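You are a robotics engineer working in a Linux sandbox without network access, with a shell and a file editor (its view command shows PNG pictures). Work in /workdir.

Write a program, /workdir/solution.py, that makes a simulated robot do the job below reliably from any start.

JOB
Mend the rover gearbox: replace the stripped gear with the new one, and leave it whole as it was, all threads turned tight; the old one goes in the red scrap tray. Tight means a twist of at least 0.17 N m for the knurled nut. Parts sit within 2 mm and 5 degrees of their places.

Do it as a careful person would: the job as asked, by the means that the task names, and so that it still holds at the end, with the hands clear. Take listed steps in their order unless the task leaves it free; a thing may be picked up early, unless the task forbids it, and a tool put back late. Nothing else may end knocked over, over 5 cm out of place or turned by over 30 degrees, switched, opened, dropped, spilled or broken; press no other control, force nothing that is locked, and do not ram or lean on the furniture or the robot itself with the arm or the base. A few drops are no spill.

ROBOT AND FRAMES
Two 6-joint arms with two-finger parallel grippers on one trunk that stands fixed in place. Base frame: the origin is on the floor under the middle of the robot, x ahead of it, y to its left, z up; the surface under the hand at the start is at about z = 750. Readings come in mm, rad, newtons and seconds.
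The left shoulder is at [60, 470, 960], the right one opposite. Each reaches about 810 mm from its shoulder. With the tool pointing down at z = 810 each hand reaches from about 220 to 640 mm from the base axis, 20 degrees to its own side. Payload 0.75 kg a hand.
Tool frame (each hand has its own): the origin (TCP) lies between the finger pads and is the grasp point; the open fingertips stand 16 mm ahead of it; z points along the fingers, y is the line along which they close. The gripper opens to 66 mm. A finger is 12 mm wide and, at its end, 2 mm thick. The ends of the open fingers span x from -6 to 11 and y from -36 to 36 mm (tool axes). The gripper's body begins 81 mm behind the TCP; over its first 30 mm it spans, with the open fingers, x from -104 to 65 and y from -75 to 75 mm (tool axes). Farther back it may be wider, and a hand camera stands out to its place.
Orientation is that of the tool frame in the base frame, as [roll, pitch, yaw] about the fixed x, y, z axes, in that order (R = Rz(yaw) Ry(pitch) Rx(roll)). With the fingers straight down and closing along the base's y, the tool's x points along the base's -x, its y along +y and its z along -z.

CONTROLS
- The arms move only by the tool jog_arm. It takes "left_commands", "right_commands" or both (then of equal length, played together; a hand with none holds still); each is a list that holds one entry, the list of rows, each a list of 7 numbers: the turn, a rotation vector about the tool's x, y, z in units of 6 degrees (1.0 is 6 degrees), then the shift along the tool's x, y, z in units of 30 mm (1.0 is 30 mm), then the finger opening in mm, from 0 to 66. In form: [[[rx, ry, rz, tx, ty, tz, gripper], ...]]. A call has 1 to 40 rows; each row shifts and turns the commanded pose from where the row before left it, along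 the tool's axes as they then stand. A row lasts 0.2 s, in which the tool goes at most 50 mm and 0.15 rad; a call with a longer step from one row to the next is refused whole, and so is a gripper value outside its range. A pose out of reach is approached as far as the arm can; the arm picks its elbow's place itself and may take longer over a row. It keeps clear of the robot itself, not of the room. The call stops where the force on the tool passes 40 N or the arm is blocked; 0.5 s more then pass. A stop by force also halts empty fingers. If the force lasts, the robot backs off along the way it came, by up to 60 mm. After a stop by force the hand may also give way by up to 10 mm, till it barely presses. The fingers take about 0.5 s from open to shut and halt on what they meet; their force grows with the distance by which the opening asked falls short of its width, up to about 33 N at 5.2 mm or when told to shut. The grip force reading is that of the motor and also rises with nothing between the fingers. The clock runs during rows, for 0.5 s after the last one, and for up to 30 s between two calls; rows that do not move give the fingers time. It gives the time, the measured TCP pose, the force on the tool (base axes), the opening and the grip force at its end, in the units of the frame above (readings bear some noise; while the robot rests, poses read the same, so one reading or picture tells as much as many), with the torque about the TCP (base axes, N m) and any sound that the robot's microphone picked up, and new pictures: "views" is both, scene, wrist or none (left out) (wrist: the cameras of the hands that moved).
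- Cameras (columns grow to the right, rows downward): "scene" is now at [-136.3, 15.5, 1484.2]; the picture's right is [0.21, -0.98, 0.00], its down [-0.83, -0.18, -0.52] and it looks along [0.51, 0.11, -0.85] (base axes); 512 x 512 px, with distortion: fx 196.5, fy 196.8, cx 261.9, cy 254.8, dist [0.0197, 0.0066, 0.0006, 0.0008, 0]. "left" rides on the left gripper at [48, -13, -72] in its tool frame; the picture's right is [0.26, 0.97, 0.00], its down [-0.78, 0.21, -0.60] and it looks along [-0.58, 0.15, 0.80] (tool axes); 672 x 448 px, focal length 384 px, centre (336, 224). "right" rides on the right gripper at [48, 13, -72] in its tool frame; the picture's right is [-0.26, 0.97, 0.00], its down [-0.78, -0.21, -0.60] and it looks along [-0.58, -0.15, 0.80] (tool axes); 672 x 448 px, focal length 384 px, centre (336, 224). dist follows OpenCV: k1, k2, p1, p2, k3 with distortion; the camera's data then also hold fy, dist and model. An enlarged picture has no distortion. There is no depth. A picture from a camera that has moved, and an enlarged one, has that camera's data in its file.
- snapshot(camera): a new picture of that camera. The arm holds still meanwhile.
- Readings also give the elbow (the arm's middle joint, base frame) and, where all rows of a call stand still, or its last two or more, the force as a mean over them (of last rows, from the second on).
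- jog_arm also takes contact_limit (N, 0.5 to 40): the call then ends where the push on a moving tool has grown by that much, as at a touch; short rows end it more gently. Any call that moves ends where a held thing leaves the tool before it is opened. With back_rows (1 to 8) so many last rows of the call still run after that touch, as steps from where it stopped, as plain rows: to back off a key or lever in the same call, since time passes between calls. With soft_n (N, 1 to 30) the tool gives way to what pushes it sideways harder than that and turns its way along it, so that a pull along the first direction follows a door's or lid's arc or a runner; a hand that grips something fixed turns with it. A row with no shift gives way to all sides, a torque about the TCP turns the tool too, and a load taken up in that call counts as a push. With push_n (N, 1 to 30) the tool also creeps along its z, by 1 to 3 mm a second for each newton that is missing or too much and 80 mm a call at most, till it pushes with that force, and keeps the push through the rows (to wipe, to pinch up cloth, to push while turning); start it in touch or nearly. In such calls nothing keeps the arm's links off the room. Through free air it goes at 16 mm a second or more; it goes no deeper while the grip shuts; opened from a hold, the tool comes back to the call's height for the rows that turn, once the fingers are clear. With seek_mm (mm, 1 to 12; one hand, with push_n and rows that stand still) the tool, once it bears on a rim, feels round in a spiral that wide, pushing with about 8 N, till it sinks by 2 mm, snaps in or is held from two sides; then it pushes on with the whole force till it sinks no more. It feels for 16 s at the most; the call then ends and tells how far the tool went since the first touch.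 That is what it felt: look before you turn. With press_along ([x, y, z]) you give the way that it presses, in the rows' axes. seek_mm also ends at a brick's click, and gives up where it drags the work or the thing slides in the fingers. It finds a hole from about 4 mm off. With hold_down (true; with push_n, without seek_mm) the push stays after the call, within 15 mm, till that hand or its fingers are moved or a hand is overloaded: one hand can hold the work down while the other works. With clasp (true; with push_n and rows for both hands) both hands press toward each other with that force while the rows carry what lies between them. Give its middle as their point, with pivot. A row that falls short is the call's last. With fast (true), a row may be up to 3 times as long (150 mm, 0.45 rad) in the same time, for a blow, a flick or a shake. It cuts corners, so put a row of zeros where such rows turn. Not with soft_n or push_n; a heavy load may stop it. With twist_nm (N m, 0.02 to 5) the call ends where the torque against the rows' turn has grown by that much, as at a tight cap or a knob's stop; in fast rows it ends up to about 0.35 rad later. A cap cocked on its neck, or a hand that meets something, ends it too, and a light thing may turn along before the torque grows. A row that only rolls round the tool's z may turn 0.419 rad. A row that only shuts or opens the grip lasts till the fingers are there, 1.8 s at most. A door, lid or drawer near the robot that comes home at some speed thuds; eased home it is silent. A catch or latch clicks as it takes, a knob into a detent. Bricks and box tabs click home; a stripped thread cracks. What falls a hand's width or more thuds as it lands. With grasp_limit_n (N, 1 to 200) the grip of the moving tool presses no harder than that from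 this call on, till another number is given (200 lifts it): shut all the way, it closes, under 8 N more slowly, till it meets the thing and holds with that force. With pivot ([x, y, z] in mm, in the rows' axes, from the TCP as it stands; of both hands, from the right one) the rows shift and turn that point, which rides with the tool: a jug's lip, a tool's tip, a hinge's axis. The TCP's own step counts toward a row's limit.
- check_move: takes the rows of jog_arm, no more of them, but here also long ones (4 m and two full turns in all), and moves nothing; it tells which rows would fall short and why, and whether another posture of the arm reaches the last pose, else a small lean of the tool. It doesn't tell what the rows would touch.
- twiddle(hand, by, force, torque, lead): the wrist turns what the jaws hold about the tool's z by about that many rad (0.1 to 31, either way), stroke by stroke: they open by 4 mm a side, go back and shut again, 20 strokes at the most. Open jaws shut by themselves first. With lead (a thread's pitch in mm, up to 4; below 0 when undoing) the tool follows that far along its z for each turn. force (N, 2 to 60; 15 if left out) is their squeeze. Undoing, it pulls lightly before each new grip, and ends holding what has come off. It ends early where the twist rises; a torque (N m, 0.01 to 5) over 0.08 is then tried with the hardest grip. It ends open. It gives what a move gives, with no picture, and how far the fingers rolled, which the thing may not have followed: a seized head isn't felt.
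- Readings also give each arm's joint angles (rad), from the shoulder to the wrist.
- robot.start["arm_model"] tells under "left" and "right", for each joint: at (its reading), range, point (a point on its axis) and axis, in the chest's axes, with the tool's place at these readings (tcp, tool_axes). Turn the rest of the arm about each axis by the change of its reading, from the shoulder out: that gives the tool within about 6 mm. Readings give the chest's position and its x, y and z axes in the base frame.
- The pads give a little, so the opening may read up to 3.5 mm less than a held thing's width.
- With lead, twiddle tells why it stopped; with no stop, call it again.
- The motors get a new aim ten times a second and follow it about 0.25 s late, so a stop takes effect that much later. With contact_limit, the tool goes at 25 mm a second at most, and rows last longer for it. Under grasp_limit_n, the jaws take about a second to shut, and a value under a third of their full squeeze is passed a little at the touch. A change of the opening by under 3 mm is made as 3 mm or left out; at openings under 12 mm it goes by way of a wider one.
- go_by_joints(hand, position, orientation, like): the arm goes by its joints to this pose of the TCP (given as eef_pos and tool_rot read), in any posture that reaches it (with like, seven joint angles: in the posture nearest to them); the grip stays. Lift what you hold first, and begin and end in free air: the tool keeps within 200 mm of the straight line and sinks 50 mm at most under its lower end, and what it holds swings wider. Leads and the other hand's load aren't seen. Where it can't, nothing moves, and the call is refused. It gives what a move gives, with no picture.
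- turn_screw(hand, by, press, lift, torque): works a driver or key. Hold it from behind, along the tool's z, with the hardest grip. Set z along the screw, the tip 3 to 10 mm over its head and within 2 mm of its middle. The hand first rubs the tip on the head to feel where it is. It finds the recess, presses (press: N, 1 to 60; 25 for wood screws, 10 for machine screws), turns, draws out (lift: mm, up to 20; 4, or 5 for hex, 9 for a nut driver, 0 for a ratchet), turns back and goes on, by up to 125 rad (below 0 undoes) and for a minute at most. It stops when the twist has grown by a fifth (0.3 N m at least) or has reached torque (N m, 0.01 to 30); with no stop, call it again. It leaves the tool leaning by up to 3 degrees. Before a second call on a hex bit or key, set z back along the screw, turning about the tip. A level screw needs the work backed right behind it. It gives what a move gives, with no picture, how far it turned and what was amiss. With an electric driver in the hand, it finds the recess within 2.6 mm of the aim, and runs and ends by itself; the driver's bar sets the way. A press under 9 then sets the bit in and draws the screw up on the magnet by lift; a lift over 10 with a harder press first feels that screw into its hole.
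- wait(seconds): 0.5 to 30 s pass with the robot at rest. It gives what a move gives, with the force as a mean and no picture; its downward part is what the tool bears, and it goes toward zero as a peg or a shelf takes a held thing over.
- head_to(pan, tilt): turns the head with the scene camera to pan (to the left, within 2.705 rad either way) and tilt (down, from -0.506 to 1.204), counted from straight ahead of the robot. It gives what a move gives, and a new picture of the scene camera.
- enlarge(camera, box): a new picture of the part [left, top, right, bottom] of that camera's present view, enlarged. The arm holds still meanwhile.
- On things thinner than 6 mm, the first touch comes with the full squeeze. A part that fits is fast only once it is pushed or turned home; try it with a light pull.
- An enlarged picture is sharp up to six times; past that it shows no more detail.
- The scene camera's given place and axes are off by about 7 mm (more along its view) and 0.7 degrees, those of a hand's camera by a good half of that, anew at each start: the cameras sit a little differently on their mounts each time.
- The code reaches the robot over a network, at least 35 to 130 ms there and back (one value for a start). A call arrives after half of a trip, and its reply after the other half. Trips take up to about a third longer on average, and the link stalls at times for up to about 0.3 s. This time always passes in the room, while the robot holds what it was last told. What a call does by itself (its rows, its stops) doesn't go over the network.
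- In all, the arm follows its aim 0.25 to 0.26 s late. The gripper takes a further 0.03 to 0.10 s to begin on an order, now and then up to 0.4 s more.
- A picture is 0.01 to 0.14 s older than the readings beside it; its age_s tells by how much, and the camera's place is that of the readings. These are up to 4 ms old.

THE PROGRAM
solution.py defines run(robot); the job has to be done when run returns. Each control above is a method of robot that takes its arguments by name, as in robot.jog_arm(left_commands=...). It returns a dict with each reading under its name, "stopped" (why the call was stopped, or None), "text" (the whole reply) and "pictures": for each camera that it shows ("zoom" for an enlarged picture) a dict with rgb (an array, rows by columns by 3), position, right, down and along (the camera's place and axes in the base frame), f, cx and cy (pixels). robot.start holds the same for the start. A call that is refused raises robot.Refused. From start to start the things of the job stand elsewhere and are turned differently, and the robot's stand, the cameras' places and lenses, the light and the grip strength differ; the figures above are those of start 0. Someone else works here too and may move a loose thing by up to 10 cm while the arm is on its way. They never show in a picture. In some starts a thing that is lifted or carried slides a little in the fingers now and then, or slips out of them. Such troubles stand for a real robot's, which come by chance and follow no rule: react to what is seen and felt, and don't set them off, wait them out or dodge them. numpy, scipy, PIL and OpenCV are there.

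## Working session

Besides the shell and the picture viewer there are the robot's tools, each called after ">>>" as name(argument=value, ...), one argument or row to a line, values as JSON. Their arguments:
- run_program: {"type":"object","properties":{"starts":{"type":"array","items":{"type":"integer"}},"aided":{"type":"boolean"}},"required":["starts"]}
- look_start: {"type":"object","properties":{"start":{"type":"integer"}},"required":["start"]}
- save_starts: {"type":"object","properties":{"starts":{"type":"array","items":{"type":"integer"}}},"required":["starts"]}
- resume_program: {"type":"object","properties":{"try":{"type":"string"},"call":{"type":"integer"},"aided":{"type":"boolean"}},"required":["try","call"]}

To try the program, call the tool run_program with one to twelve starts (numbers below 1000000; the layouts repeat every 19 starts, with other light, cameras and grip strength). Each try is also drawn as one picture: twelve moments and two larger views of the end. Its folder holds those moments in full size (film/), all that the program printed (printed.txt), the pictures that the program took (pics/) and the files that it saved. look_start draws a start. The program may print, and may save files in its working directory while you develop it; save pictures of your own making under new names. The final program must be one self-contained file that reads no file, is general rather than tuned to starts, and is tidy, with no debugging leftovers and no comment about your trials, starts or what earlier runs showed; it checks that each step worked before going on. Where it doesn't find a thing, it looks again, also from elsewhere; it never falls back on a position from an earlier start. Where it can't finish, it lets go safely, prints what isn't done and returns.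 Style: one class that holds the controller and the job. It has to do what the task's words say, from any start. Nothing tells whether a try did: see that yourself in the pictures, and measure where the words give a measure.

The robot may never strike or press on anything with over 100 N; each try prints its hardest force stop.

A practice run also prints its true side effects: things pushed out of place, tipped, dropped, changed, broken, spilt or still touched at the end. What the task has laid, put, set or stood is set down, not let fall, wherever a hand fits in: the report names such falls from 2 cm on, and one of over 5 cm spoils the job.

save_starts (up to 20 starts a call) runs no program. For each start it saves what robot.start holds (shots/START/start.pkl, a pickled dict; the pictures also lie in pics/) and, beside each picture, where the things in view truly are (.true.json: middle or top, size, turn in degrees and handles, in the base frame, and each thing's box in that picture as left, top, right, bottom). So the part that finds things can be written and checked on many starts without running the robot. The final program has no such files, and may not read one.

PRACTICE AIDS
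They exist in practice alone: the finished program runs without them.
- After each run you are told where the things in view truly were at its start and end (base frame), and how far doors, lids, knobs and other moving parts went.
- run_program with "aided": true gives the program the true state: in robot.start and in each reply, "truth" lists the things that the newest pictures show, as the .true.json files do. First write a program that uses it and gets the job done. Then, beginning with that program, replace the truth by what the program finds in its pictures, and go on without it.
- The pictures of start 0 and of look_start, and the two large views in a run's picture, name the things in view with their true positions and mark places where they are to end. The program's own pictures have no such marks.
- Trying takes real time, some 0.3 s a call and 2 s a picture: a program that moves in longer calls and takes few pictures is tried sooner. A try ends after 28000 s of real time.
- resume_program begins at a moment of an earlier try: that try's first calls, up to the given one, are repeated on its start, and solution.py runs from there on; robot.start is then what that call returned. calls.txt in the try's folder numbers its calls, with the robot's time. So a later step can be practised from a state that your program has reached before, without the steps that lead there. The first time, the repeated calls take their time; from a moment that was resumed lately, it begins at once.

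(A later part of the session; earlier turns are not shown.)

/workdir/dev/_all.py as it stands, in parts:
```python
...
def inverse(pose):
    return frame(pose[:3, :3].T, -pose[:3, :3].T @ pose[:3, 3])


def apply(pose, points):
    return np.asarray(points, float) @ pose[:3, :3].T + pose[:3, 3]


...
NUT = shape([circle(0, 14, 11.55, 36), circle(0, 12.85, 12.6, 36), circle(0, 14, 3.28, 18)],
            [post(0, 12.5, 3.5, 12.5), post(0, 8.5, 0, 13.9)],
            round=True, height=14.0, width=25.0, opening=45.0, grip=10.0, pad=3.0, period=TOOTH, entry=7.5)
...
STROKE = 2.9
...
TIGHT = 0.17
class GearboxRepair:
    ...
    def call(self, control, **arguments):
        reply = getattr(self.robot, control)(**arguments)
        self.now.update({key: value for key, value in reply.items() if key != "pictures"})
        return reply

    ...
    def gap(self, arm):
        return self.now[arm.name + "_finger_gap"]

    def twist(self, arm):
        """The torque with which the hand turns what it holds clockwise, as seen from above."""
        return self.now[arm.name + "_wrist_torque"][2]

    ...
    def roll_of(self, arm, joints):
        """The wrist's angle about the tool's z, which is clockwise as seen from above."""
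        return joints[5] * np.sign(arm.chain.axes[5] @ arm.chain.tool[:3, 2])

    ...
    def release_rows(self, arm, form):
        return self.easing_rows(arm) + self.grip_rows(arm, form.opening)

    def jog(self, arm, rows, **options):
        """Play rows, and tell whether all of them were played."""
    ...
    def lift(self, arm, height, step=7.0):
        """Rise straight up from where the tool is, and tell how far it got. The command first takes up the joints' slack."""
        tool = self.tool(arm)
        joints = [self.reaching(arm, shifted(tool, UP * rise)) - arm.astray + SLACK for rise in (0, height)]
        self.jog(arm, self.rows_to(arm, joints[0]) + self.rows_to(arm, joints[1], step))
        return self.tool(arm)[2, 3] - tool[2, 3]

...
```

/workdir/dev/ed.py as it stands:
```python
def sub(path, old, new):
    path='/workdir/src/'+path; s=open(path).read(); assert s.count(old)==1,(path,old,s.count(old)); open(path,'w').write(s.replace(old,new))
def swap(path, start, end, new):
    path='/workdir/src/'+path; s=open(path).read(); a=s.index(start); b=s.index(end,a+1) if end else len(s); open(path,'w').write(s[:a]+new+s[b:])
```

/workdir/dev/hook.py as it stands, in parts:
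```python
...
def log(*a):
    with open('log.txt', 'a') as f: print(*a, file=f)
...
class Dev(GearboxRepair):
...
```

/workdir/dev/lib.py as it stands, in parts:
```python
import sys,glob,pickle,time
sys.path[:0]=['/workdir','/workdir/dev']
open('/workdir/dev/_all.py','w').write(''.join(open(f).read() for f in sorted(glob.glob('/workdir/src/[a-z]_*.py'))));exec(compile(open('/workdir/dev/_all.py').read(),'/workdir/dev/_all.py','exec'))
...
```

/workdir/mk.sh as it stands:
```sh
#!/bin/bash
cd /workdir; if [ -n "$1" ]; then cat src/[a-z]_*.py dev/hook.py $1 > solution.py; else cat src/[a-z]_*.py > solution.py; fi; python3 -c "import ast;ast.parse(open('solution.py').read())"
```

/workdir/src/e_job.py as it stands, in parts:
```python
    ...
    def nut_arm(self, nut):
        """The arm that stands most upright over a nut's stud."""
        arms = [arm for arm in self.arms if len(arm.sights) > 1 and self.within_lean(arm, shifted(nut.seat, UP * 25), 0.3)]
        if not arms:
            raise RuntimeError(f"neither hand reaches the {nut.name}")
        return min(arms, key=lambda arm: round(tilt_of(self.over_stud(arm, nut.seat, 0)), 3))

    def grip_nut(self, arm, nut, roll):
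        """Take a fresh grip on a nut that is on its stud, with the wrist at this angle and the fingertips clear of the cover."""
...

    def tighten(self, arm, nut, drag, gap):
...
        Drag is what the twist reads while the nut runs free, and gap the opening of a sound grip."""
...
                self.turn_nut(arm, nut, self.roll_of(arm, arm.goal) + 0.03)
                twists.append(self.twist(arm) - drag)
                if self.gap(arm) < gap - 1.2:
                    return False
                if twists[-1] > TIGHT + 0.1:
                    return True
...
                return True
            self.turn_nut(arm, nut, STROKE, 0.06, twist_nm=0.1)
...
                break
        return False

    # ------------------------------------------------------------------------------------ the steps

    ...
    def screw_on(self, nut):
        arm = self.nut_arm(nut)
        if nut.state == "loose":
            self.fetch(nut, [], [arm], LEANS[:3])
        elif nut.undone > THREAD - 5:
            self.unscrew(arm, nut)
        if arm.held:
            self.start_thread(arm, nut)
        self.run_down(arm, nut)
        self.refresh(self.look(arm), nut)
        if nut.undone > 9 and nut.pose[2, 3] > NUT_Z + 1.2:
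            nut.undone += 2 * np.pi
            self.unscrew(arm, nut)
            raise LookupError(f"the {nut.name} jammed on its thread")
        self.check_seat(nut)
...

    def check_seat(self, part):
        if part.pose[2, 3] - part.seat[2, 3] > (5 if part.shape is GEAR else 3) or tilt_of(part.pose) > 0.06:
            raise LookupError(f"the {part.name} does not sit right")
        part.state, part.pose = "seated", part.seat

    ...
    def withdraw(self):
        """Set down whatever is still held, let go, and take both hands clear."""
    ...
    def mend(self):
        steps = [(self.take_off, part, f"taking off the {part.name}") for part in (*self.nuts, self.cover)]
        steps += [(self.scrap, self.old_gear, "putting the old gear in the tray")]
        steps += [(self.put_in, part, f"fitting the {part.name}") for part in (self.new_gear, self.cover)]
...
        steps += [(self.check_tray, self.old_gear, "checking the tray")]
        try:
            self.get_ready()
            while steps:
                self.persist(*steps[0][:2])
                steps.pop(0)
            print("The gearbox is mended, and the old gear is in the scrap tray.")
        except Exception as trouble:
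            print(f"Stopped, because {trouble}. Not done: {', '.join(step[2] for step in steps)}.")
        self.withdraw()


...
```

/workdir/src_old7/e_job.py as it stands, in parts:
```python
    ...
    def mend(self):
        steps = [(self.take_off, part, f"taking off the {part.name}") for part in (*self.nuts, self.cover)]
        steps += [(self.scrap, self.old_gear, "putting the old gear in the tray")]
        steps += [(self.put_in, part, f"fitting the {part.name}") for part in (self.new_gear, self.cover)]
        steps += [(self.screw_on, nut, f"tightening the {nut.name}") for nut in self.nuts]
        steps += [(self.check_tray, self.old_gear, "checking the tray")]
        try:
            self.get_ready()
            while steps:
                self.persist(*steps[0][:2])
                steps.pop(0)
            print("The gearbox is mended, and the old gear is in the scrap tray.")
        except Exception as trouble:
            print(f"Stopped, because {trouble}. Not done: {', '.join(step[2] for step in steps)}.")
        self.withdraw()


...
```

```bash
cd /workdir; cp -r src src_old7; cat > /tmp/p.py <<'EOF'
import sys; sys.path.insert(0,'/workdir/dev')
from ed import *
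swap('e_job.py','    def tighten(self','    # ------------------------------------------------------------------------------------ the steps','''    def tighten(self, arm, nut, drag, gap):
        """Use the rest of a stroke to tighten a nut, and tell whether that was enough. One reading of the twist needs a
        wide margin; where the fingers slip before that, a lasting twist will do with a narrow one.
        Drag is what the twist reads while the nut runs free, and gap the opening of a sound grip."""
        while self.roll_of(arm, arm.goal) < STROKE - 0.05:
            start, twists = self.roll_of(arm, arm.goal), []
            while self.roll_of(arm, arm.goal) < STROKE and len(twists) < 24 and (len(twists) < 4 or max(twists) > 0.08):
                self.turn_nut(arm, nut, self.roll_of(arm, arm.goal) + 0.03)
                twists.append(self.twist(arm) - drag)
                if self.gap(arm) < gap - 1.2:
                    return False
                if twists[-1] > TIGHT + 0.1:
                    return True
            if len(twists) == 24 and np.convolve(twists, np.ones(6) / 6).max() > TIGHT + 0.02:
                return True
            self.turn_nut(arm, nut, STROKE, 0.06, twist_nm=0.1)
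            if self.roll_of(arm, arm.goal) < start + 0.03:
                break
        return False

''')
sub('e_job.py','''            raise LookupError(f"the {nut.name} jammed on its thread")
        self.check_seat(nut)
''','''            raise LookupError(f"the {nut.name} jammed on its thread")
        self.check_seat(nut)
        nut.undone = 0.0
''')
sub('e_job.py','''        steps += [(self.screw_on, nut, f"tightening the {nut.name}") for nut in self.nuts]
''','''        steps += [(self.screw_on, nut, f"screwing on the {nut.name}") for nut in self.nuts]
        # Tightening one nut takes load off the other, so they are gone over by turns.
        steps += [(self.screw_on, nut, f"going over the {nut.name} again") for nut in (*self.nuts, self.nuts[0])]
''')
EOF
python3 /tmp/p.py
cat > dev/e10.py <<'EOF'
def yaw_now(j, n):
    T = j.now.get('truth') or []; T = T['things'] if isinstance(T, dict) else T
    c = apply(inverse(j.base), n.seat[:3, 3]); T = [t for t in T if t['name'] == 'knurled nut' and np.linalg.norm(t['centre'] - c) < 50]
    return T[0].get('yaw') if T else None
class Dev2(Dev):
    seq = None
    def turn_nut(self, arm, nut, roll, step=0.41, **o):
        small = abs(roll - self.roll_of(arm, arm.goal) - 0.03) < 1e-6
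        r = Dev.turn_nut(self, arm, nut, roll, step, **o)
        if self.seq is not None:
            y = yaw_now(self, nut)
            self.seq.append(('' if y == self.last or y is None else f'[{y:.0f}]') + ('' if small else '~') + f'{self.twist(arm) * 100:.0f}'); self.last = y
        return r
    def tighten(self, arm, nut, drag, gap):
        self.seq, self.last = [], yaw_now(self, nut); first = self.last
        r = Dev.tighten(self, arm, nut, drag, gap)
        if self.seq: log('PASS', nut.name, arm.name, r, f'drag {drag:.2f}', first, ' '.join(self.seq))
        self.seq = None
        return r
def probe(j, n, roll=0.0, upto=0.30, steps=22):
    arm = j.nut_arm(n); j.grip_nut(arm, n, roll); out = []; last = None
    for k in range(steps):
        j.call('snapshot', camera=arm.name); y = yaw_now(j, n)
        out.append(('' if y == last else f'[{y:.0f}] ') + f"{j.twist(arm)*100:.0f}"); last = y
        if abs(j.twist(arm)) > upto: break
        j.turn_nut(arm, n, j.roll_of(arm, arm.goal) + 0.015)
    j.jog(arm, j.release_rows(arm, NUT)); j.lift(arm, 30, 15)
    log('PROBE', n.name, ' '.join(out))
def run(robot):
    j = Dev2(robot)
    try:
        j.mend(); log('END', j.now['t'])
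        if j.now.get('truth') and all(n.state == 'seated' for n in j.nuts):
            for n in j.nuts[::-1]: probe(j, n)
            j.withdraw()
    except Exception: log(traceback.format_exc()); print(traceback.format_exc()[-200:])
EOF
./mk.sh dev/e10.py; echo ok
```

```text
ok
```

>>> run_program(
  starts=[110,111,112,113,114],
  aided=true,
)

```text
start 110: the program ran to its end; ended at 961 s after 539 calls; force stops 0; side effects: none; picture: runs/034_start110/film.png
truly, at the start (base frame, mm): double gear middle [470.0, 110.0, 827.0], turned -90.0 degrees; new gear middle [391.0, 57.0, 767.0], turned 91.0 degrees; gearbox cover middle [470.0, 95.0, 844.0], turned -90.0 degrees; knurled nut middle [470.0, 167.0, 856.0], turned -90.0 degrees; knurled nut middle [470.0, 23.0, 856.0], turned -90.0 degrees; stripped gear middle [472.0, 75.0, 844.0], turned -90.0 degrees; red scrap tray top [391.0, -129.0, 754.0], turned -81.0 degrees; scrap tray middle [391.0, -129.0, 765.0], turned -81.0 degrees; red jumper lead middle [511.0, 297.0, 752.0]; leaflet middle [692.0, 132.0, 883.0], turned -81.0 degrees
truly, at the end (base frame, mm): double gear middle [470.0, 110.0, 827.0], turned -93.0 degrees; new gear middle [470.0, 75.0, 844.0], turned 64.0 degrees; gearbox cover middle [470.0, 95.0, 844.0], turned -90.0 degrees; knurled nut middle [470.0, 167.0, 856.0], turned 54.0 degrees; knurled nut middle [470.0, 23.0, 856.0], turned 83.0 degrees; stripped gear middle [395.0, -128.0, 771.0], turned -118.0 degrees; red scrap tray top [391.0, -129.0, 754.0], turned -81.0 degrees; black jumper lead middle [455.0, 540.0, 752.0]; red jumper lead middle [511.0, 297.0, 752.0]; scrap tray middle [391.0, -129.0, 765.0], turned -81.0 degrees
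The gearbox is mended, and the old gear is in the scrap tray.

start 111: the program ran to its end; ended at 1090 s after 568 calls; force stops 0; side effects: none; picture: runs/034_start111/film.png
truly, at the start (base frame, mm): double gear middle [420.0, 110.0, 827.0], turned -90.0 degrees; new gear middle [308.0, 124.0, 767.0], turned -109.0 degrees; gearbox cover middle [420.0, 95.0, 844.0], turned -90.0 degrees; knurled nut middle [420.0, 167.0, 856.0], turned -90.0 degrees; knurled nut middle [420.0, 23.0, 856.0], turned -90.0 degrees; stripped gear middle [422.0, 75.0, 844.0], turned -90.0 degrees; red scrap tray top [372.0, -114.0, 754.0], turned -111.0 degrees; scrap tray middle [372.0, -114.0, 765.0], turned -111.0 degrees; red jumper lead middle [461.0, 296.0, 752.0]; leaflet middle [626.0, 86.0, 883.0], turned -88.0 degrees
truly, at the end (base frame, mm): double gear middle [420.0, 110.0, 827.0], turned -87.0 degrees; new gear middle [420.0, 75.0, 844.0], turned -109.0 degrees; gearbox cover middle [419.0, 95.0, 844.0], turned -90.0 degrees; knurled nut middle [420.0, 167.0, 856.0], turned 58.0 degrees; knurled nut middle [420.0, 23.0, 856.0], turned 62.0 degrees; stripped gear middle [376.0, -114.0, 771.0], turned -89.0 degrees; red scrap tray top [372.0, -114.0, 754.0], turned -111.0 degrees; black jumper lead middle [405.0, 540.0, 752.0]; red jumper lead middle [461.0, 296.0, 752.0]; scrap tray middle [372.0, -114.0, 765.0], turned -111.0 degrees
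Trying again: the new gear is not where it was.
The gearbox is mended, and the old gear is in the scrap tray.

start 112: the program ran to its end; ended at 1096 s after 561 calls; force stops 0; side effects: none; picture: runs/034_start112/film.png
truly, at the start (base frame, mm): double gear middle [370.0, 10.0, 827.0], turned -90.0 degrees; new gear middle [231.0, 14.0, 767.0], turned 154.0 degrees; gearbox cover middle [370.0, -5.0, 844.0], turned -90.0 degrees; knurled nut middle [370.0, 67.0, 856.0], turned -90.0 degrees; knurled nut middle [370.0, -77.0, 856.0], turned -90.0 degrees; stripped gear middle [372.0, -25.0, 844.0], turned -90.0 degrees; red scrap tray top [361.0, -239.0, 754.0], turned -86.0 degrees; scrap tray middle [361.0, -239.0, 765.0], turned -86.0 degrees; red jumper lead middle [411.0, 196.0, 752.0]; leaflet middle [612.0, -30.0, 883.0], turned -91.0 degrees; black jumper lead middle [355.0, 440.0, 752.0]
truly, at the end (base frame, mm): double gear middle [370.0, 10.0, 827.0], turned -89.0 degrees; new gear middle [370.0, -25.0, 844.0], turned 28.0 degrees; gearbox cover middle [370.0, -6.0, 844.0], turned -91.0 degrees; knurled nut middle [370.0, 67.0, 856.0], turned -10.0 degrees; knurled nut middle [370.0, -77.0, 856.0], turned 50.0 degrees; stripped gear middle [365.0, -235.0, 771.0], turned -79.0 degrees; red scrap tray top [361.0, -239.0, 754.0], turned -86.0 degrees; black jumper lead middle [355.0, 440.0, 752.0]; scrap tray middle [361.0, -239.0, 765.0], turned -86.0 degrees; red jumper lead middle [411.0, 196.0, 752.0]
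Trying again: the new gear is not where it was.
Trying again: the cover slipped from the fingers.
The gearbox is mended, and the old gear is in the scrap tray.

start 113: the program ran to its end; ended at 1162 s after 576 calls; force stops 0; side effects: none; picture: runs/034_start113/film.png
truly, at the start (base frame, mm): double gear middle [470.0, 60.0, 827.0], turned -90.0 degrees; new gear middle [373.0, -178.0, 767.0], turned 75.0 degrees; gearbox cover middle [470.0, 45.0, 844.0], turned -90.0 degrees; knurled nut middle [470.0, 117.0, 856.0], turned -90.0 degrees; knurled nut middle [470.0, -27.0, 856.0], turned -90.0 degrees; stripped gear middle [472.0, 25.0, 844.0], turned -90.0 degrees; red scrap tray top [497.0, -153.0, 754.0], turned -86.0 degrees; scrap tray middle [497.0, -153.0, 765.0], turned -86.0 degrees; red jumper lead middle [511.0, 247.0, 752.0]; leaflet middle [687.0, -26.0, 883.0], turned -92.0 degrees
truly, at the end (base frame, mm): double gear middle [470.0, 60.0, 827.0], turned -90.0 degrees; new gear middle [470.0, 25.0, 844.0], turned 90.0 degrees; gearbox cover middle [470.0, 46.0, 844.0], turned -90.0 degrees; knurled nut middle [470.0, 117.0, 856.0], turned 42.0 degrees; knurled nut middle [470.0, -27.0, 856.0], turned 66.0 degrees; stripped gear middle [497.0, -152.0, 771.0], turned -110.0 degrees; red scrap tray top [497.0, -153.0, 754.0], turned -86.0 degrees; black jumper lead middle [455.0, 490.0, 752.0]; red jumper lead middle [511.0, 247.0, 752.0]; scrap tray middle [497.0, -153.0, 765.0], turned -86.0 degrees
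The gearbox is mended, and the old gear is in the scrap tray.

start 114: the program ran to its end; ended at 981 s after 486 calls; force stops 0; side effects: none; picture: runs/034_start114/film.png
truly, at the start (base frame, mm): double gear middle [420.0, 110.0, 827.0], turned -90.0 degrees; new gear middle [372.0, -147.0, 767.0], turned -156.0 degrees; gearbox cover middle [420.0, 95.0, 844.0], turned -90.0 degrees; knurled nut middle [420.0, 167.0, 856.0], turned -90.0 degrees; knurled nut middle [420.0, 23.0, 856.0], turned -90.0 degrees; stripped gear middle [422.0, 75.0, 844.0], turned -90.0 degrees; red scrap tray top [300.0, -9.0, 754.0], turned 9.0 degrees; scrap tray middle [300.0, -9.0, 765.0], turned 9.0 degrees; red jumper lead middle [461.0, 297.0, 752.0]
truly, at the end (base frame, mm): double gear middle [420.0, 110.0, 827.0], turned -90.0 degrees; new gear middle [420.0, 76.0, 844.0], turned -151.0 degrees; gearbox cover middle [421.0, 96.0, 844.0], turned -90.0 degrees; knurled nut middle [420.0, 167.0, 856.0], turned 67.0 degrees; knurled nut middle [420.0, 23.0, 856.0], turned 60.0 degrees; stripped gear middle [300.0, -7.0, 771.0], turned -104.0 degrees; red scrap tray top [300.0, -9.0, 754.0], turned 9.0 degrees; black jumper lead middle [405.0, 540.0, 752.0]; red jumper lead middle [461.0, 297.0, 752.0]
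The gearbox is mended, and the old gear is in the scrap tray.
```

```bash
cd /workdir; for r in runs/034_*; do echo == $r; grep -hE "^(PASS|PROBE)" $r/log.txt; done
```

```text
== runs/034_start110
PASS left nut left True drag 0.07 138.0 [136]5 [134]11 [132]10 [130]9 [73]~-26 25 [72]34 [71]31 [69]38
PASS right nut left True drag 0.06 156.0 [154]8 [152]10 [151]5 [149]9 [92]~-6 [91]23 [90]27 [88]28 [87]32 [86]31 [84]36
PASS left nut left True drag 0.06 70.0 [68]14 [67]18 [65]22 [64]26 [62]25 [60]32 [59]30 [58]31 25 30 30 [57]23 18 17 11 17 24 28 31 [56]38
PASS right nut left True drag 0.06 84.0 35
PASS left nut left True drag 0.06 56.0 30 [55]30 34
PROBE right nut [84] -1 15 15 14 10 11 24 23 [83] 25 35
PROBE left nut [55] -4 22 28 30 28 26 23 26 [54] 21 21 18 17 9 16 11 12 14 17 18 28 29 22
== runs/034_start111
PASS left nut left True drag 0.07 134.0 [132]10 [131]7 [129]10 [127]7 [74]~-15 25 [72]30 [71]33 [70]39
PASS right nut left True drag 0.06 152.0 [150]7 [149]10 [147]4 [145]12 [70]~-12 [69]28 [68]29 [67]31 [66]35
PASS left nut left True drag 0.06 70.0 [69]19 [67]17 [66]19 [64]26 [63]26 25 23 20 14 14 19 20 [62]28 [61]31 [60]35
PASS right nut left True drag 0.06 66.0 12 19 23 29 [65]30 [64]33 [63]34
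PASS left nut left True drag 0.06 60.0 [59]35
PROBE right nut [62] -9 14 39
PROBE left nut [59] -1 17 19 18 19 15 14 18 19 [58] 25 27 25 31
== runs/034_start112
PASS left nut left True drag 0.07 87.0 [85]7 [84]4 [82]10 [80]6 [9]~-21 24 [8]28 [7]32 [5]30 [4]35
PASS right nut right True drag 0.08 134.0 [132]5 [130]7 [128]10 [127]6 [59]~-21 26 [58]24 [57]26 [55]27 [54]33 [53]31 [52]31 [51]38
PASS left nut left True drag 0.06 4.0 [3]19 [2]14 [1]20 [0]19 [-1]21 [-3]25 [-4]26 [-5]25 [-6]28 [-8]35
PASS right nut right True drag 0.06 51.0 18 26 30 [50]36
PASS left nut left True drag 0.06 -8.0 28 28 25 18 22 8 [-9]12 11 22 24 25 35
PROBE right nut [50] 0 18 37
PROBE left nut [-9] 5 11 27 32
== runs/034_start113
PASS left nut left True drag 0.07 132.0 [130]8 [128]4 [127]6 [125]6 [63]~-23 22 [62]27 [61]29 [59]31 [58]37
PASS right nut right True drag 0.06 157.0 [155]6 [153]6 [151]9 [149]5 [74]~-23 [73]21 [72]28 [70]28 [69]30 [68]34
PASS left nut left True drag 0.06 58.0 [57]18 [56]19 [54]20 [53]22 [51]25 [49]30 [48]33 [46]31 [44]30 [43]43
PASS right nut right True drag 0.06 68.0 17 11 15 22 28 [67]35
PASS left nut left True drag 0.06 43.0 16 17 16 20 26 25 37
PROBE right nut [67] 0 25 [66] 36
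PROBE left nut [43] 10 [42] 35
== runs/034_start114
PASS left nut left True drag 0.06 158.0 [156]4 [154]4 [152]6 [151]4 [85]~-24 28 [83]27 [82]32 [81]36
PASS right nut left True drag 0.06 148.0 [146]4 [144]7 [143]2 [141]9 [67]~-25 24 [66]29 [64]28 [63]30 [62]30 [61]35
PASS left nut left True drag 0.06 81.0 [80]18 [79]19 [77]21 [75]25 [74]28 [72]32 [71]30 [69]34
PASS right nut left True drag 0.06 61.0 11 14 23 [60]28 36
PASS left nut left True drag 0.06 69.0 20 18 9 25 21 [68]30 35
PROBE right nut [60] 6 25 34
PROBE left nut [68] 4 10 [67] 39
```

```bash
cd /workdir; sed -n 60,160p src/a_geom.py; cat src/c_vision.py
```

```text
def turned_about(point, angle):
    """The motion that turns about the line along z through a point."""
    return frame(place=point) @ upright(0, 0, 0, angle) @ frame(place=np.negative(point))


def pointing_down(place, yaw, lean=(0, 0, 0)):
    """A tool pose with the fingers down; at yaw 0 they close along y and the camera looks along x."""
    return frame(rotation_by(lean) @ rotation_by(UP * yaw) @ np.diag([-1.0, 1.0, -1.0]), place)


def yaw_of(pose):
    return np.arctan2(-pose[0, 1], pose[1, 1])


def tilt_of(pose):
    return np.arccos(min(1.0, abs(pose[2, 2])))


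def wrapped(angle, period=2 * np.pi):
    return (angle + period / 2) % period - period / 2


def spatial(pose):
    """The matrix that takes a small twist from a frame's own axes to those of its parent."""
    turn, matrix = pose[:3, :3], np.zeros((6, 6))
    matrix[:3, :3] = matrix[3:, 3:] = turn
    matrix[3:, :3] = np.cross(pose[:3, 3], turn.T).T
    return matrix


def moved_doubt(pose, doubt):
    return spatial(pose) @ doubt @ spatial(pose).T


def spread(turn, shift):
    """A covariance of a pose from the deviations of its turns and shifts (one or three of each)."""
    return np.diag(np.r_[np.ones(3) * turn, np.ones(3) * shift] ** 2)


def from_axes(axes, place):
    """The pose with these x, y and z axes, which may be rounded."""
    return frame(Rotation.from_matrix(np.array(axes, float).T).as_matrix(), place)


# ------------------------------------------------------------------------------------- kinematics

JOINTS = [0, 1, 3, 4, 5, 6]
WRIST_TO_TCP = 199.6
REACH = 605.0
STRAIGHT_ELBOW, STRAIGHT_WRIST = 0.45, 0.25
ROW_UNITS = np.repeat([np.radians(6), 30.0], 3)


def chain_of(model, chest):
    axes = np.array(model["axis"])[JOINTS]
    points = apply(chest, np.array(model["point"])[JOINTS])
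    return SimpleNamespace(
        axes=axes / np.linalg.norm(axes, axis=1, keepdims=True) @ chest[:3, :3].T, points=points,
        at=np.array(model["at"])[JOINTS], limits=np.array(model["range"])[JOINTS], shoulder=points[1],
        tool=chest @ from_axes(model["tool_axes"], model["tcp"]))


def forward(chain, joints):
    """The tool's pose in the base frame, and each joint's twist about the base's origin."""
    pose, twists = np.eye(4), np.zeros((6, 6))
    for k, (axis, point) in enumerate(zip(chain.axes, chain.points)):
        twists[:3, k], twists[3:, k] = pose[:3, :3] @ axis, pose[:3, :3] @ point + pose[:3, 3]
        turn = rotation_by(axis * (joints[k] - chain.at[k]))
        pose = pose @ frame(turn, point - turn @ point)
    twists[3:] = np.cross(twists[3:].T, twists[:3].T).T
    return pose @ chain.tool, twists


def backward(chain, goal):
    """The elbow-up joint angles for a tool pose in the base frame, or None if it is out of reach."""
    ray = goal[:3, 3] - WRIST_TO_TCP * goal[:3, 2] - chain.shoulder
    if np.linalg.norm(ray) > REACH:
        return None
    azimuth = np.arctan2(ray[1], ray[0])
    joints = np.array([azimuth * chain.axes[0, 2], 0.3, 1.3, 0.0, 1.5, 0.0])
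    joints[5] = wrapped(yaw_of(goal) - azimuth) * np.sign(chain.axes[5] @ -chain.tool[:3, 2])
    for _ in range(60):
        pose, twists = forward(chain, joints)
        step = np.linalg.solve(twists, twist_of(goal @ inverse(pose)))
        joints = joints + step / max(1.0, np.abs(step).max() / 0.15)
        if np.abs(step).max() < 1e-5:
            return joints
    return None


def likeness(postures, others):
    """How alike the arm's unmodelled joint errors are between postures, as their covariance."""
    apart = 2 * np.sin((np.atleast_2d(postures)[:, None] - others[None]) / 2) / [0.5, 0.4, 0.6, 0.5, 0.6, 3.0]
    return 0.004 ** 2 * np.exp(-0.5 * (apart ** 2).sum(2))


# ----------------------------------------------------------------------------------------- vision


def view_of(picture, screens=()):
    """A picture made ready for measuring; screens are solids, in the camera's frame, that block the view."""
    rgb = picture["rgb"].astype(np.float32)
    white = np.percentile(rgb[::4, ::4].reshape(-1, 3), 90, axis=0)
    return SimpleNamespace(
        rgb=picture["rgb"], colour=cv2.GaussianBlur(rgb / white, (0, 0), 0.7), screens=list(screens),
        tone=cv2.GaussianBlur(np.sqrt(rgb + 6) * 16, (0, 0), 0.7), f=picture["f"],
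        glare=(cv2.blur(rgb.min(2), (3, 3)) > 246).astype(np.float32),
        from_head=False, centre=np.array([picture["cx"], picture["cy"]]) - 0.5,
        size=np.array(rgb.shape[1::-1]), camera=from_axes([picture["right"], picture["down"], picture["along"]], picture["position"]))


def project(view, points):
    return points[..., :2] / np.maximum(points[..., 2:], 1) * view.f + view.centre


def sample(image, pixels, border=cv2.BORDER_REPLICATE):
    return cv2.remap(image, pixels.astype(np.float32), None, cv2.INTER_LINEAR, borderMode=border)


def in_sight(view, pose, points, solids=()):
    """Which points of a shape with this pose in the camera's frame can be seen."""
    seen = apply(pose, points)
    pixels = project(view, seen)
    inside = (seen[:, 2] > 20) & (pixels > 4).all(1) & (pixels < view.size - 5).all(1)
    return inside & ~hidden(points, inverse(pose)[:3, 3], solids) & ~hidden(seen, np.zeros(3), view.screens)


def edge_pixels(view, pose, edges):
    """Where the edge points show, and the outward normals there."""
    pixels = project(view, apply(pose, edges[:, :3]))
    way = project(view, apply(pose, edges[:, :3] + 0.1 * edges[:, 3:6])) - pixels
    return pixels, way[:, ::-1] * (-1, 1) / (np.linalg.norm(way, axis=1, keepdims=True) + 1e-12)


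def edge_candidates(view, pixels, normals, cues, reach):
    """The offsets and strengths of the four best steps in colour along each normal."""
    steps = np.arange(-reach - 1, reach + 1.01, 0.5)
    across = pixels[:, None] + steps[:, None] * normals[:, None]
    profile = sum(sample(view.tone, across + k * normals[:, None, ::-1] * (1, -1)) for k in (-1.5, 0, 1.5)) / 3
    slope = (profile[:, 4:] - profile[:, :-4]) / 2
    slope = np.where(cues.any(1)[:, None], np.einsum("ntc,nc->nt", slope, cues), np.linalg.norm(slope, axis=2))
    before, at, after = slope[:, :-2], slope[:, 1:-1], slope[:, 2:]
    strength = np.where((at > before) & (at >= after) & (at > 2), at, 0)
    offset = steps[3:-3] + 0.25 * (before - after) / np.minimum(before - 2 * at + after, -1e-6)
    best = np.argsort(-strength, 1)[:, :4]
    strength = np.take_along_axis(strength, best, 1)
    return np.take_along_axis(offset, best, 1) * (strength > 0), strength


def fit_edges(view, part, start, expected, doubt):
    """Refine a shape's pose in the camera's frame; doubt is the covariance of the expected pose.
    Support counts the edge points that were found, share sets that against those that ought to show,
    and evidence is the support beyond what chance would give."""
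    pose, stiffness = start, np.linalg.inv(doubt)
    for reach in (8, 5, 3, 2):
        edges = part.edges[in_sight(view, pose, part.edges[:, :3], part.solids)]
        if len(edges) < 8:
            return SimpleNamespace(pose=expected, support=0.0, share=0.0, evidence=0.0, merit=-np.inf, information=0 * doubt)
        points, rows = edges[:, :3], np.arange(len(edges))
        pixels, normals = edge_pixels(view, pose, edges)
        offsets, strengths = edge_candidates(view, pixels, normals, edges[:, 6:], reach)
        for width in reach * np.array([0.6, 0.45, 0.3, 0.3]):
            seen = apply(pose, points)
            misses = offsets - ((project(view, seen) - pixels) * normals).sum(1)[:, None]
            weights = np.minimum(strengths / 10, 1) / (1 + (misses / width) ** 2) ** 2
            best = weights.argmax(1)
            misses, weights = misses[rows, best], weights[rows, best]
            pull = np.c_[normals, -(normals * seen[:, :2]).sum(1) / seen[:, 2]] * view.f / seen[:, 2:] @ pose[:3, :3]
            slopes = np.c_[np.cross(points, pull), pull]
            information = slopes.T @ (slopes * weights[:, None])
            strayed = twist_of(inverse(expected) @ pose)
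            pose = pose @ motion(np.linalg.solve(information + stiffness, slopes.T @ (weights * misses) - stiffness @ strayed))
    showing = len(edges) - 0.7 * sample(view.glare, pixels[None])[0] @ (1 - weights)
    return SimpleNamespace(pose=pose, support=weights.sum(), share=weights.sum() / showing, information=information,
                           evidence=weights.sum() - showing / 4, merit=weights.sum() - strayed @ stiffness @ strayed / 2)


def scatter(doubt, count):
    return np.random.default_rng(count).multivariate_normal(np.zeros(6), doubt, count, method="eigh")


def best_fit(view, part, expected, doubt, starts=(), tries=24):
    """The best of many fits, begun at the given poses, round the expected one, and at last round the best so far.
    A gear's teeth are too much alike to begin with, so its hub is fitted first."""
    middle, near = expected, doubt
    if part is GEAR:
        hub = best_fit(view, HUB, expected, doubt, tries=tries)
        middle, near = hub.pose, np.linalg.inv(np.linalg.inv(doubt) + hub.information / 10)
    fits = [fit_edges(view, part, start, expected, doubt) for start in starts]
    for narrowing in (1, 0.4):
        fits += [fit_edges(view, part, middle @ motion(twist * narrowing), expected, doubt) for twist in [np.zeros(6), *scatter(near, tries)]]
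        best = max(fits, key=lambda fit: fit.merit)
        middle, tries = best.pose, tries // 2
    return best


def search_region(view, image, probes, votes, expected, doubt, keep=5):
    """Poses at which the probes with a positive vote lie on the image's bright parts, and the others off them."""
    twists, lower = scatter(doubt, 3000) * 1.2, np.linalg.inv(doubt)
    for blur, narrowing in ((6, 0.35), (4, 0.2), (2, 0.1), (1, 0.05), (1, 0)):
        turned = probes @ Rotation.from_rotvec(twists[:, :3]).as_matrix().transpose(0, 2, 1) + twists[:, None, 3:]
        values = sample(cv2.GaussianBlur(image, (0, 0), blur), project(view, apply(expected, turned)), cv2.BORDER_CONSTANT)
        scores = values @ votes / np.abs(votes).sum() - 0.001 * ((twists @ lower) * twists).sum(1)
        best = twists[np.argsort(-scores)[:40]]
        twists = np.vstack([best, np.repeat(best, 40, 0) + scatter(doubt, 1600) * narrowing])
    return [expected @ motion(twist) for twist in best[::40 // keep]]


def colouring(view, form):
    """From -1 to 1, how far each pixel has the green of the cover or the red of the tray."""
    red, green, blue = view.colour.transpose(2, 0, 1)
    own, other, least = (green, red, 0.12) if form is COVER else (red, green, 0.3)
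    return np.clip(((own - np.maximum(other, blue)) / (own + 0.1) - least) * 15, -1, 1)


def material(view, pose):
    """Whether the gear with this pose in the camera's frame is of brass or of white plastic."""
    points = np.vstack([circle(0, 35, 5.5, 12), circle(0, 10, 15, 24)])[:, :3]
    points = points[in_sight(view, pose, points)]
    if len(points) < 6:
        return None
    red, _, blue = np.median(sample(view.colour, project(view, apply(pose, points))[None])[0], axis=0)
    return "brass" if blue < 0.85 * red else "plastic"


def shows_bore(view, form, pose):
    """Whether a tipped part with this pose in the camera's frame is dark in the middle of the end that faces the camera."""
    back, front = (pose @ end for end in form.ends)
    points = apply(back if back[:3, 2] @ back[:3, 3] > 0 else front, np.vstack([np.zeros(3), circle(0, 0, 5.7, 12)[:, :3]]))
    grey = sample(view.colour, project(view, points)[None])[0].mean(1)
    return grey[0] < 0.65 * np.median(grey[1:])


def find_fingers(view, gap, mount, doubt):
    """Fit the fingers' outline, whose place in the picture tells how the camera sits on the hand."""
    edges, expected = finger_edges(gap), inverse(mount)
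    pixels, normals = edge_pixels(view, expected, edges)
    rim = np.c_[normals * 1.2, 0 * normals[:, 0]] @ mount[:3, :3].T
    dark = np.clip((0.42 - view.colour.max(2)) * 12, -1, 1)
    probes, votes = np.vstack([edges[:, :3] - rim, edges[:, :3] + rim]), np.repeat([1.0, -1.0], len(edges))
    starts = search_region(view, dark, probes, votes, expected, doubt)
    return best_fit(view, shape([edges], []), expected, doubt, starts)


def search_slab(view, form, expected, doubt, others=()):
    """Likely poses of the cover or the tray, from its colour; other solids may stand on it."""
    (x, y), z = form.half, form.height
    top = np.array([(a, b, z) for a in np.linspace(3 - x, x - 3, int(x / 5)) for b in np.linspace(3 - y, y - 3, int(y / 4.5))])
    probes = np.vstack([top] + [rectangle(x + margin, y + margin, z, 9)[:, :3] for margin in (4, 14)])
    eye = inverse(expected)[:3, 3]
    coloured = hidden(probes + (probes - eye) * 0.5, eye, form.solids) & ~hidden(probes, eye, others)
    return search_region(view, colouring(view, form) * ~screened(view), probes, np.where(coloured, 1.0, -1.0), expected, doubt)


def screened(view):
    """The pixels that the view's screens cover."""
    columns, rows = np.meshgrid(np.arange(4, view.size[0], 8), np.arange(4, view.size[1], 8))
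    rays = np.c_[(np.c_[columns.ravel(), rows.ravel()] - view.centre) / view.f, np.ones(rows.size)] * 500
    covered = hidden(rays, np.zeros(3), view.screens).reshape(rows.shape).astype(np.uint8)
    return cv2.resize(covered, tuple(view.size), interpolation=cv2.INTER_NEAREST) > 0


def plan_view(view, image, height, middle, half, step):
    """The image as it would look from above if all in it lay at this height, and each cell's place."""
    ticks = np.arange(-half, half + step / 2, step)
    places = np.dstack([*np.meshgrid(middle[0] + ticks, middle[1] + ticks, indexing="ij"), np.full((len(ticks),) * 2, height)])
    return sample(image, project(view, apply(inverse(view.camera), places)), cv2.BORDER_CONSTANT), places


def patches(view, form, level, middle, half):
    """Rough poses of the patches that have the colour and about the size of the cover or the tray, best first."""
    plan, places = plan_view(view, colouring(view, form), level + form.height * 0.7, middle, half, 2.0)
    solid = cv2.morphologyEx((plan > 0).astype(np.uint8), cv2.MORPH_OPEN, np.ones((4, 4)))
    found = []
    for outline in cv2.findContours(solid, cv2.RETR_EXTERNAL, cv2.CHAIN_APPROX_SIMPLE)[0]:
        (x, y), sides, angle = cv2.minAreaRect(places[outline[:, 0, 1], outline[:, 0, 0], :2].astype(np.float32))
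        for turn in (0, 1):
            misfit = np.abs(np.log((np.roll(sides, turn) + 1) / 2.1 / form.half)).sum()
            if misfit < 0.9:
                found.append((misfit, upright(x, y, level, np.radians(angle) + turn * np.pi / 2)))
    return [pose for _, pose in sorted(found, key=lambda entry: entry[0])]


def bores(view, form, level, middle, half, count=10):
    """Rough poses of an upright nut or gear: the places that look most like a dark bore in a light face."""
    plan, places = plan_view(view, view.colour.min(2) * ~screened(view), level + form.height, middle, half, 1.0)
    plan = cv2.GaussianBlur(plan, (0, 0), 0.9)
    ring = np.zeros((13, 13), np.uint8)
    cv2.circle(ring, (6, 6), 6, 1)
    contrast = cv2.erode(plan, ring) - cv2.blur(plan, (3, 3))
    peaks = np.argwhere((contrast == cv2.dilate(contrast, np.ones((9, 9)))) & (contrast > 0.06))
    peaks = peaks[np.argsort(-contrast[tuple(peaks.T)])[:count]]
    return [upright(*places[row, column, :2], level) for row, column in peaks]


def lumps(view, form, middle, half, count=5):
    """Rough poses of a nut or gear that lies on its side: the places with the most edges in all directions."""
    height = form.edges[:, 2].mean()
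    plan, places = plan_view(view, view.colour.mean(2), height, middle, half, 1.5)
    free = plan_view(view, (~screened(view)).astype(np.float32), height, middle, half, 1.5)[0] > 0.99
    edginess = cv2.cornerMinEigenVal(cv2.GaussianBlur(plan, (0, 0), 0.8), 7) * cv2.erode(free.astype(np.uint8), np.ones((11, 11)))
    edginess = cv2.GaussianBlur(np.sqrt(np.abs(edginess)), (0, 0), form.height / 5) * (places[..., 0] < LEAFLET_X)
    peaks = np.argwhere((edginess == cv2.dilate(edginess, np.ones((15, 15)))) & (edginess > 0.003))
    peaks = peaks[np.argsort(-edginess[tuple(peaks.T)])[:count]]
    return [upright(*places[row, column, :2]) for row, column in peaks]


def elbow_room(view, middle, half, step):
    """For places on the table, how far it is to the nearest spot that is not bare table."""
    grey = view.colour.mean(2)
    marked = np.abs(cv2.GaussianBlur(grey, (0, 0), 0.6) - cv2.GaussianBlur(grey, (0, 0), 3)) > 0.035
    bare = ~marked & (view.colour.min(2) > 0.6) & (np.ptp(view.colour, axis=2) < 0.12)
    plan, places = plan_view(view, bare.astype(np.float32), 0, middle, half, step)
    return cv2.distanceTransform(np.pad((plan > 0.9).astype(np.uint8), 1), cv2.DIST_L2, 5)[1:-1, 1:-1] * step, places
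```

```bash
cd /workdir; sed -n 271,300p src/e_job.py; ./mk.sh; awk 'length>125{print FILENAME": "FNR": "length}' src/*.py; python3 - <<'EOF'
import ast,re,collections
s=open('/workdir/solution.py').read(); t=ast.parse(s)
names=collections.Counter(re.findall(r'[A-Za-z_]\w*',s))
print([n for n,c in names.items() if c==1 and any((isinstance(x,(ast.FunctionDef,)) and x.name==n) or (isinstance(x,ast.Name) and x.id==n and isinstance(x.ctx,ast.Store)) or (isinstance(x,ast.alias) and x.name==n) or (isinstance(x,ast.keyword) and x.arg==n) or (isinstance(x,ast.arg) and x.arg==n) for x in ast.walk(t))])
for f in ast.walk(t):
    if isinstance(f,ast.FunctionDef):
        st={x.id for x in ast.walk(f) if isinstance(x,ast.Name) and isinstance(x.ctx,ast.Store)}|{a.arg for a in f.args.args}
        ld={x.id for x in ast.walk(f) if isinstance(x,ast.Name) and isinstance(x.ctx,ast.Load)}
        if st-ld-{'_','self'}: print(f.name,st-ld-{'_','self'})
EOF
```

```text
    def fetch(self, part, goals, arms=None, leans=LEANS):
        """Take a part so that it can be put at the goals, by way of another place on the table if need be."""
        arm, in_hand = self.plan(part, [part.pose, *goals], arms, leans)
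        if arm is None:
            self.put_aside(part, lambda place: self.can_take(part, [place, *goals], arms, leans))
            raise LookupError(f"the {part.name} has to be taken anew")
        self.take(arm, part, in_hand)
        return arm

    def turn_up(self, part):
        """Give a part that has tipped over a quarter turn: the hand takes it leaning one way and sets it down leaning the other."""
        view, arm = self.survey(), self.fetch(part, [], leans=ASLANT if part.shape.lying else -ASLANT)
        lean = np.copysign(ASLANT[0], part.in_hand[0, 2])
        part.shape = part.kind if part.shape.lying else part.kind.tipped[-1]
        part.in_hand = holding(part.shape, lean, np.pi * (lean > 0))
        place = self.free_spot(view, arm, part, part.in_hand, suits=lambda place: self.can_take(part, [place], leans=ASLANT))
        pose = self.stance(arm, part, place, part.in_hand)
        self.travel(arm, shifted(pose, UP * 45))
        self.approach(arm, shifted(pose, UP * 20), 3)
        self.lower(arm, pose, 14)
        self.release(arm, "lost")

    def release(self, arm, state):
        part, pose = arm.held, self.tool(arm) @ arm.held.in_hand
        arm.held, part.state, part.pose = None, state, upright(*pose[:3, 3], yaw_of(pose))
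        self.jog(arm, self.release_rows(arm, part.shape))
        self.lift(arm, 35, 15)

    def let_go(self, arm, state):
src/b_shapes.py: 107: 126
src/c_vision.py: 13: 134
src/c_vision.py: 76: 127
src/c_vision.py: 95: 142
src/c_vision.py: 152: 127
src/c_vision.py: 156: 127
src/c_vision.py: 170: 127
src/c_vision.py: 205: 130
src/d_control.py: 41: 134
src/d_control.py: 43: 129
src/d_control.py: 127: 129
src/d_control.py: 262: 126
src/e_job.py: 22: 128
src/e_job.py: 88: 136
src/e_job.py: 104: 132
src/e_job.py: 110: 130
src/e_job.py: 120: 137
src/e_job.py: 139: 126
src/e_job.py: 169: 127
src/e_job.py: 201: 146
src/e_job.py: 202: 129
src/e_job.py: 210: 130
src/e_job.py: 222: 127
src/e_job.py: 282: 132
src/e_job.py: 363: 127
src/e_job.py: 374: 129
src/e_job.py: 382: 129
src/e_job.py: 511: 130
['numpy', 'borderMode', 'method', 'interpolation', 'indexing', '__init__', 'push_n', 'seek_mm', 'contact_limit', 'borderValue', 'run']
find_fingers {'pixels'}
```

View /workdir/runs/034_start112/film.png

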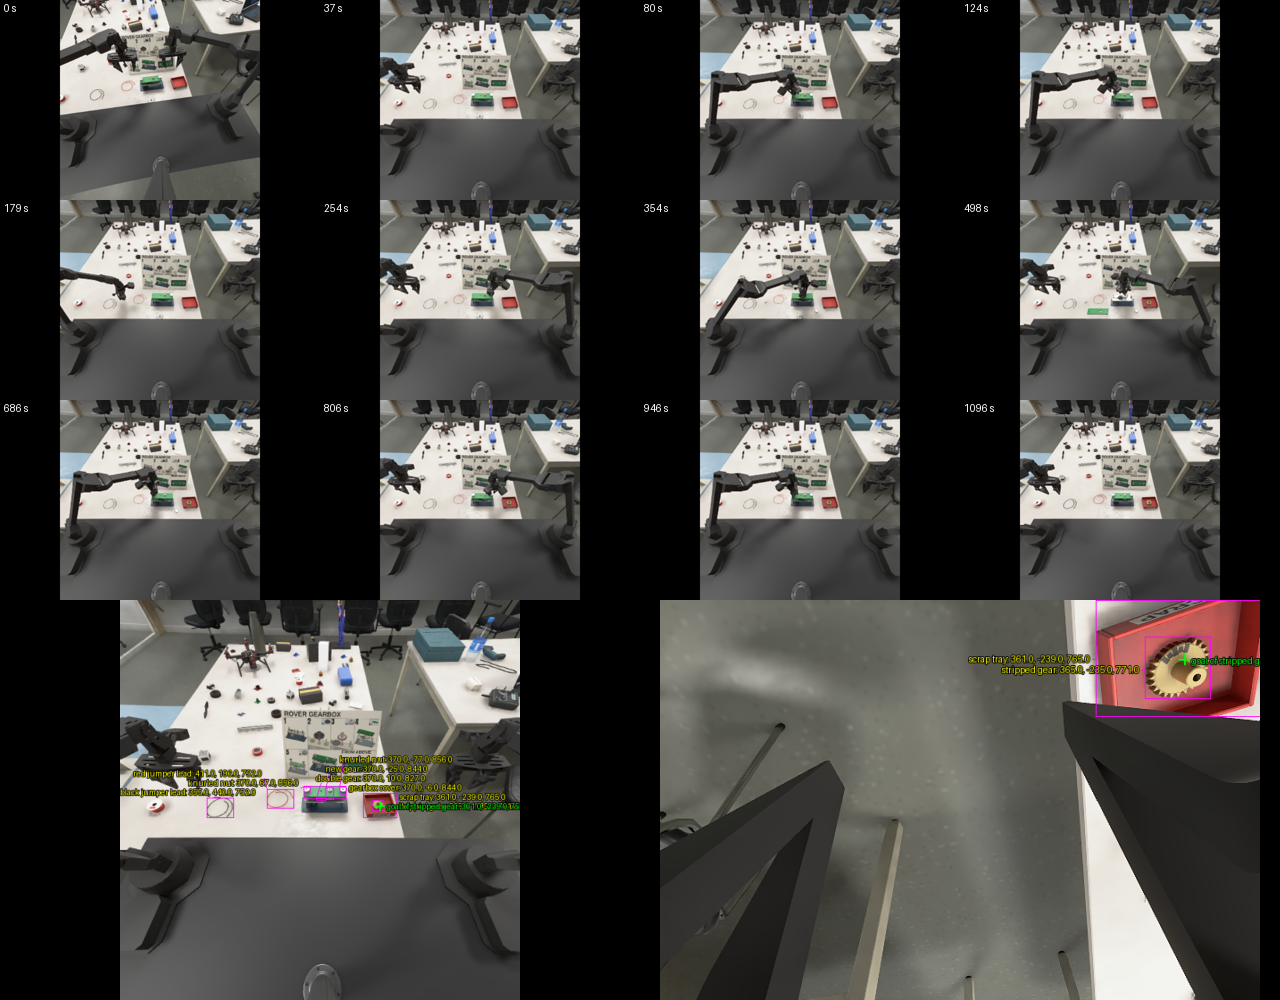

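```bash
cd /workdir; ls runs/002_start1/pics runs/003_start0/pics | head -40; ls pics | head -40
```

```text
runs/002_start1/pics:
000_left.json
000_left.png
000_right.json
000_right.png
000_scene.json
000_scene.png

runs/003_start0/pics:
000_left.json
000_left.png
000_right.json
000_right.png
000_scene.json
000_scene.png
002_right.json
002_right.png
002_scene.json
002_scene.png
003_zoom.json
003_zoom.png
004_zoom.json
004_zoom.png
005_left.json
005_left.png
006_zoom.json
006_zoom.png
007_left.json
007_left.png
008_zoom.json
008_zoom.png
009_left.json
009_left.png
012_left.json
012_left.png
013_left.json
013_left.png
014_left.json
014_left.png
all_scene.png
flip.png
g55.png
m.png
m2.png
side.png
under.png
```

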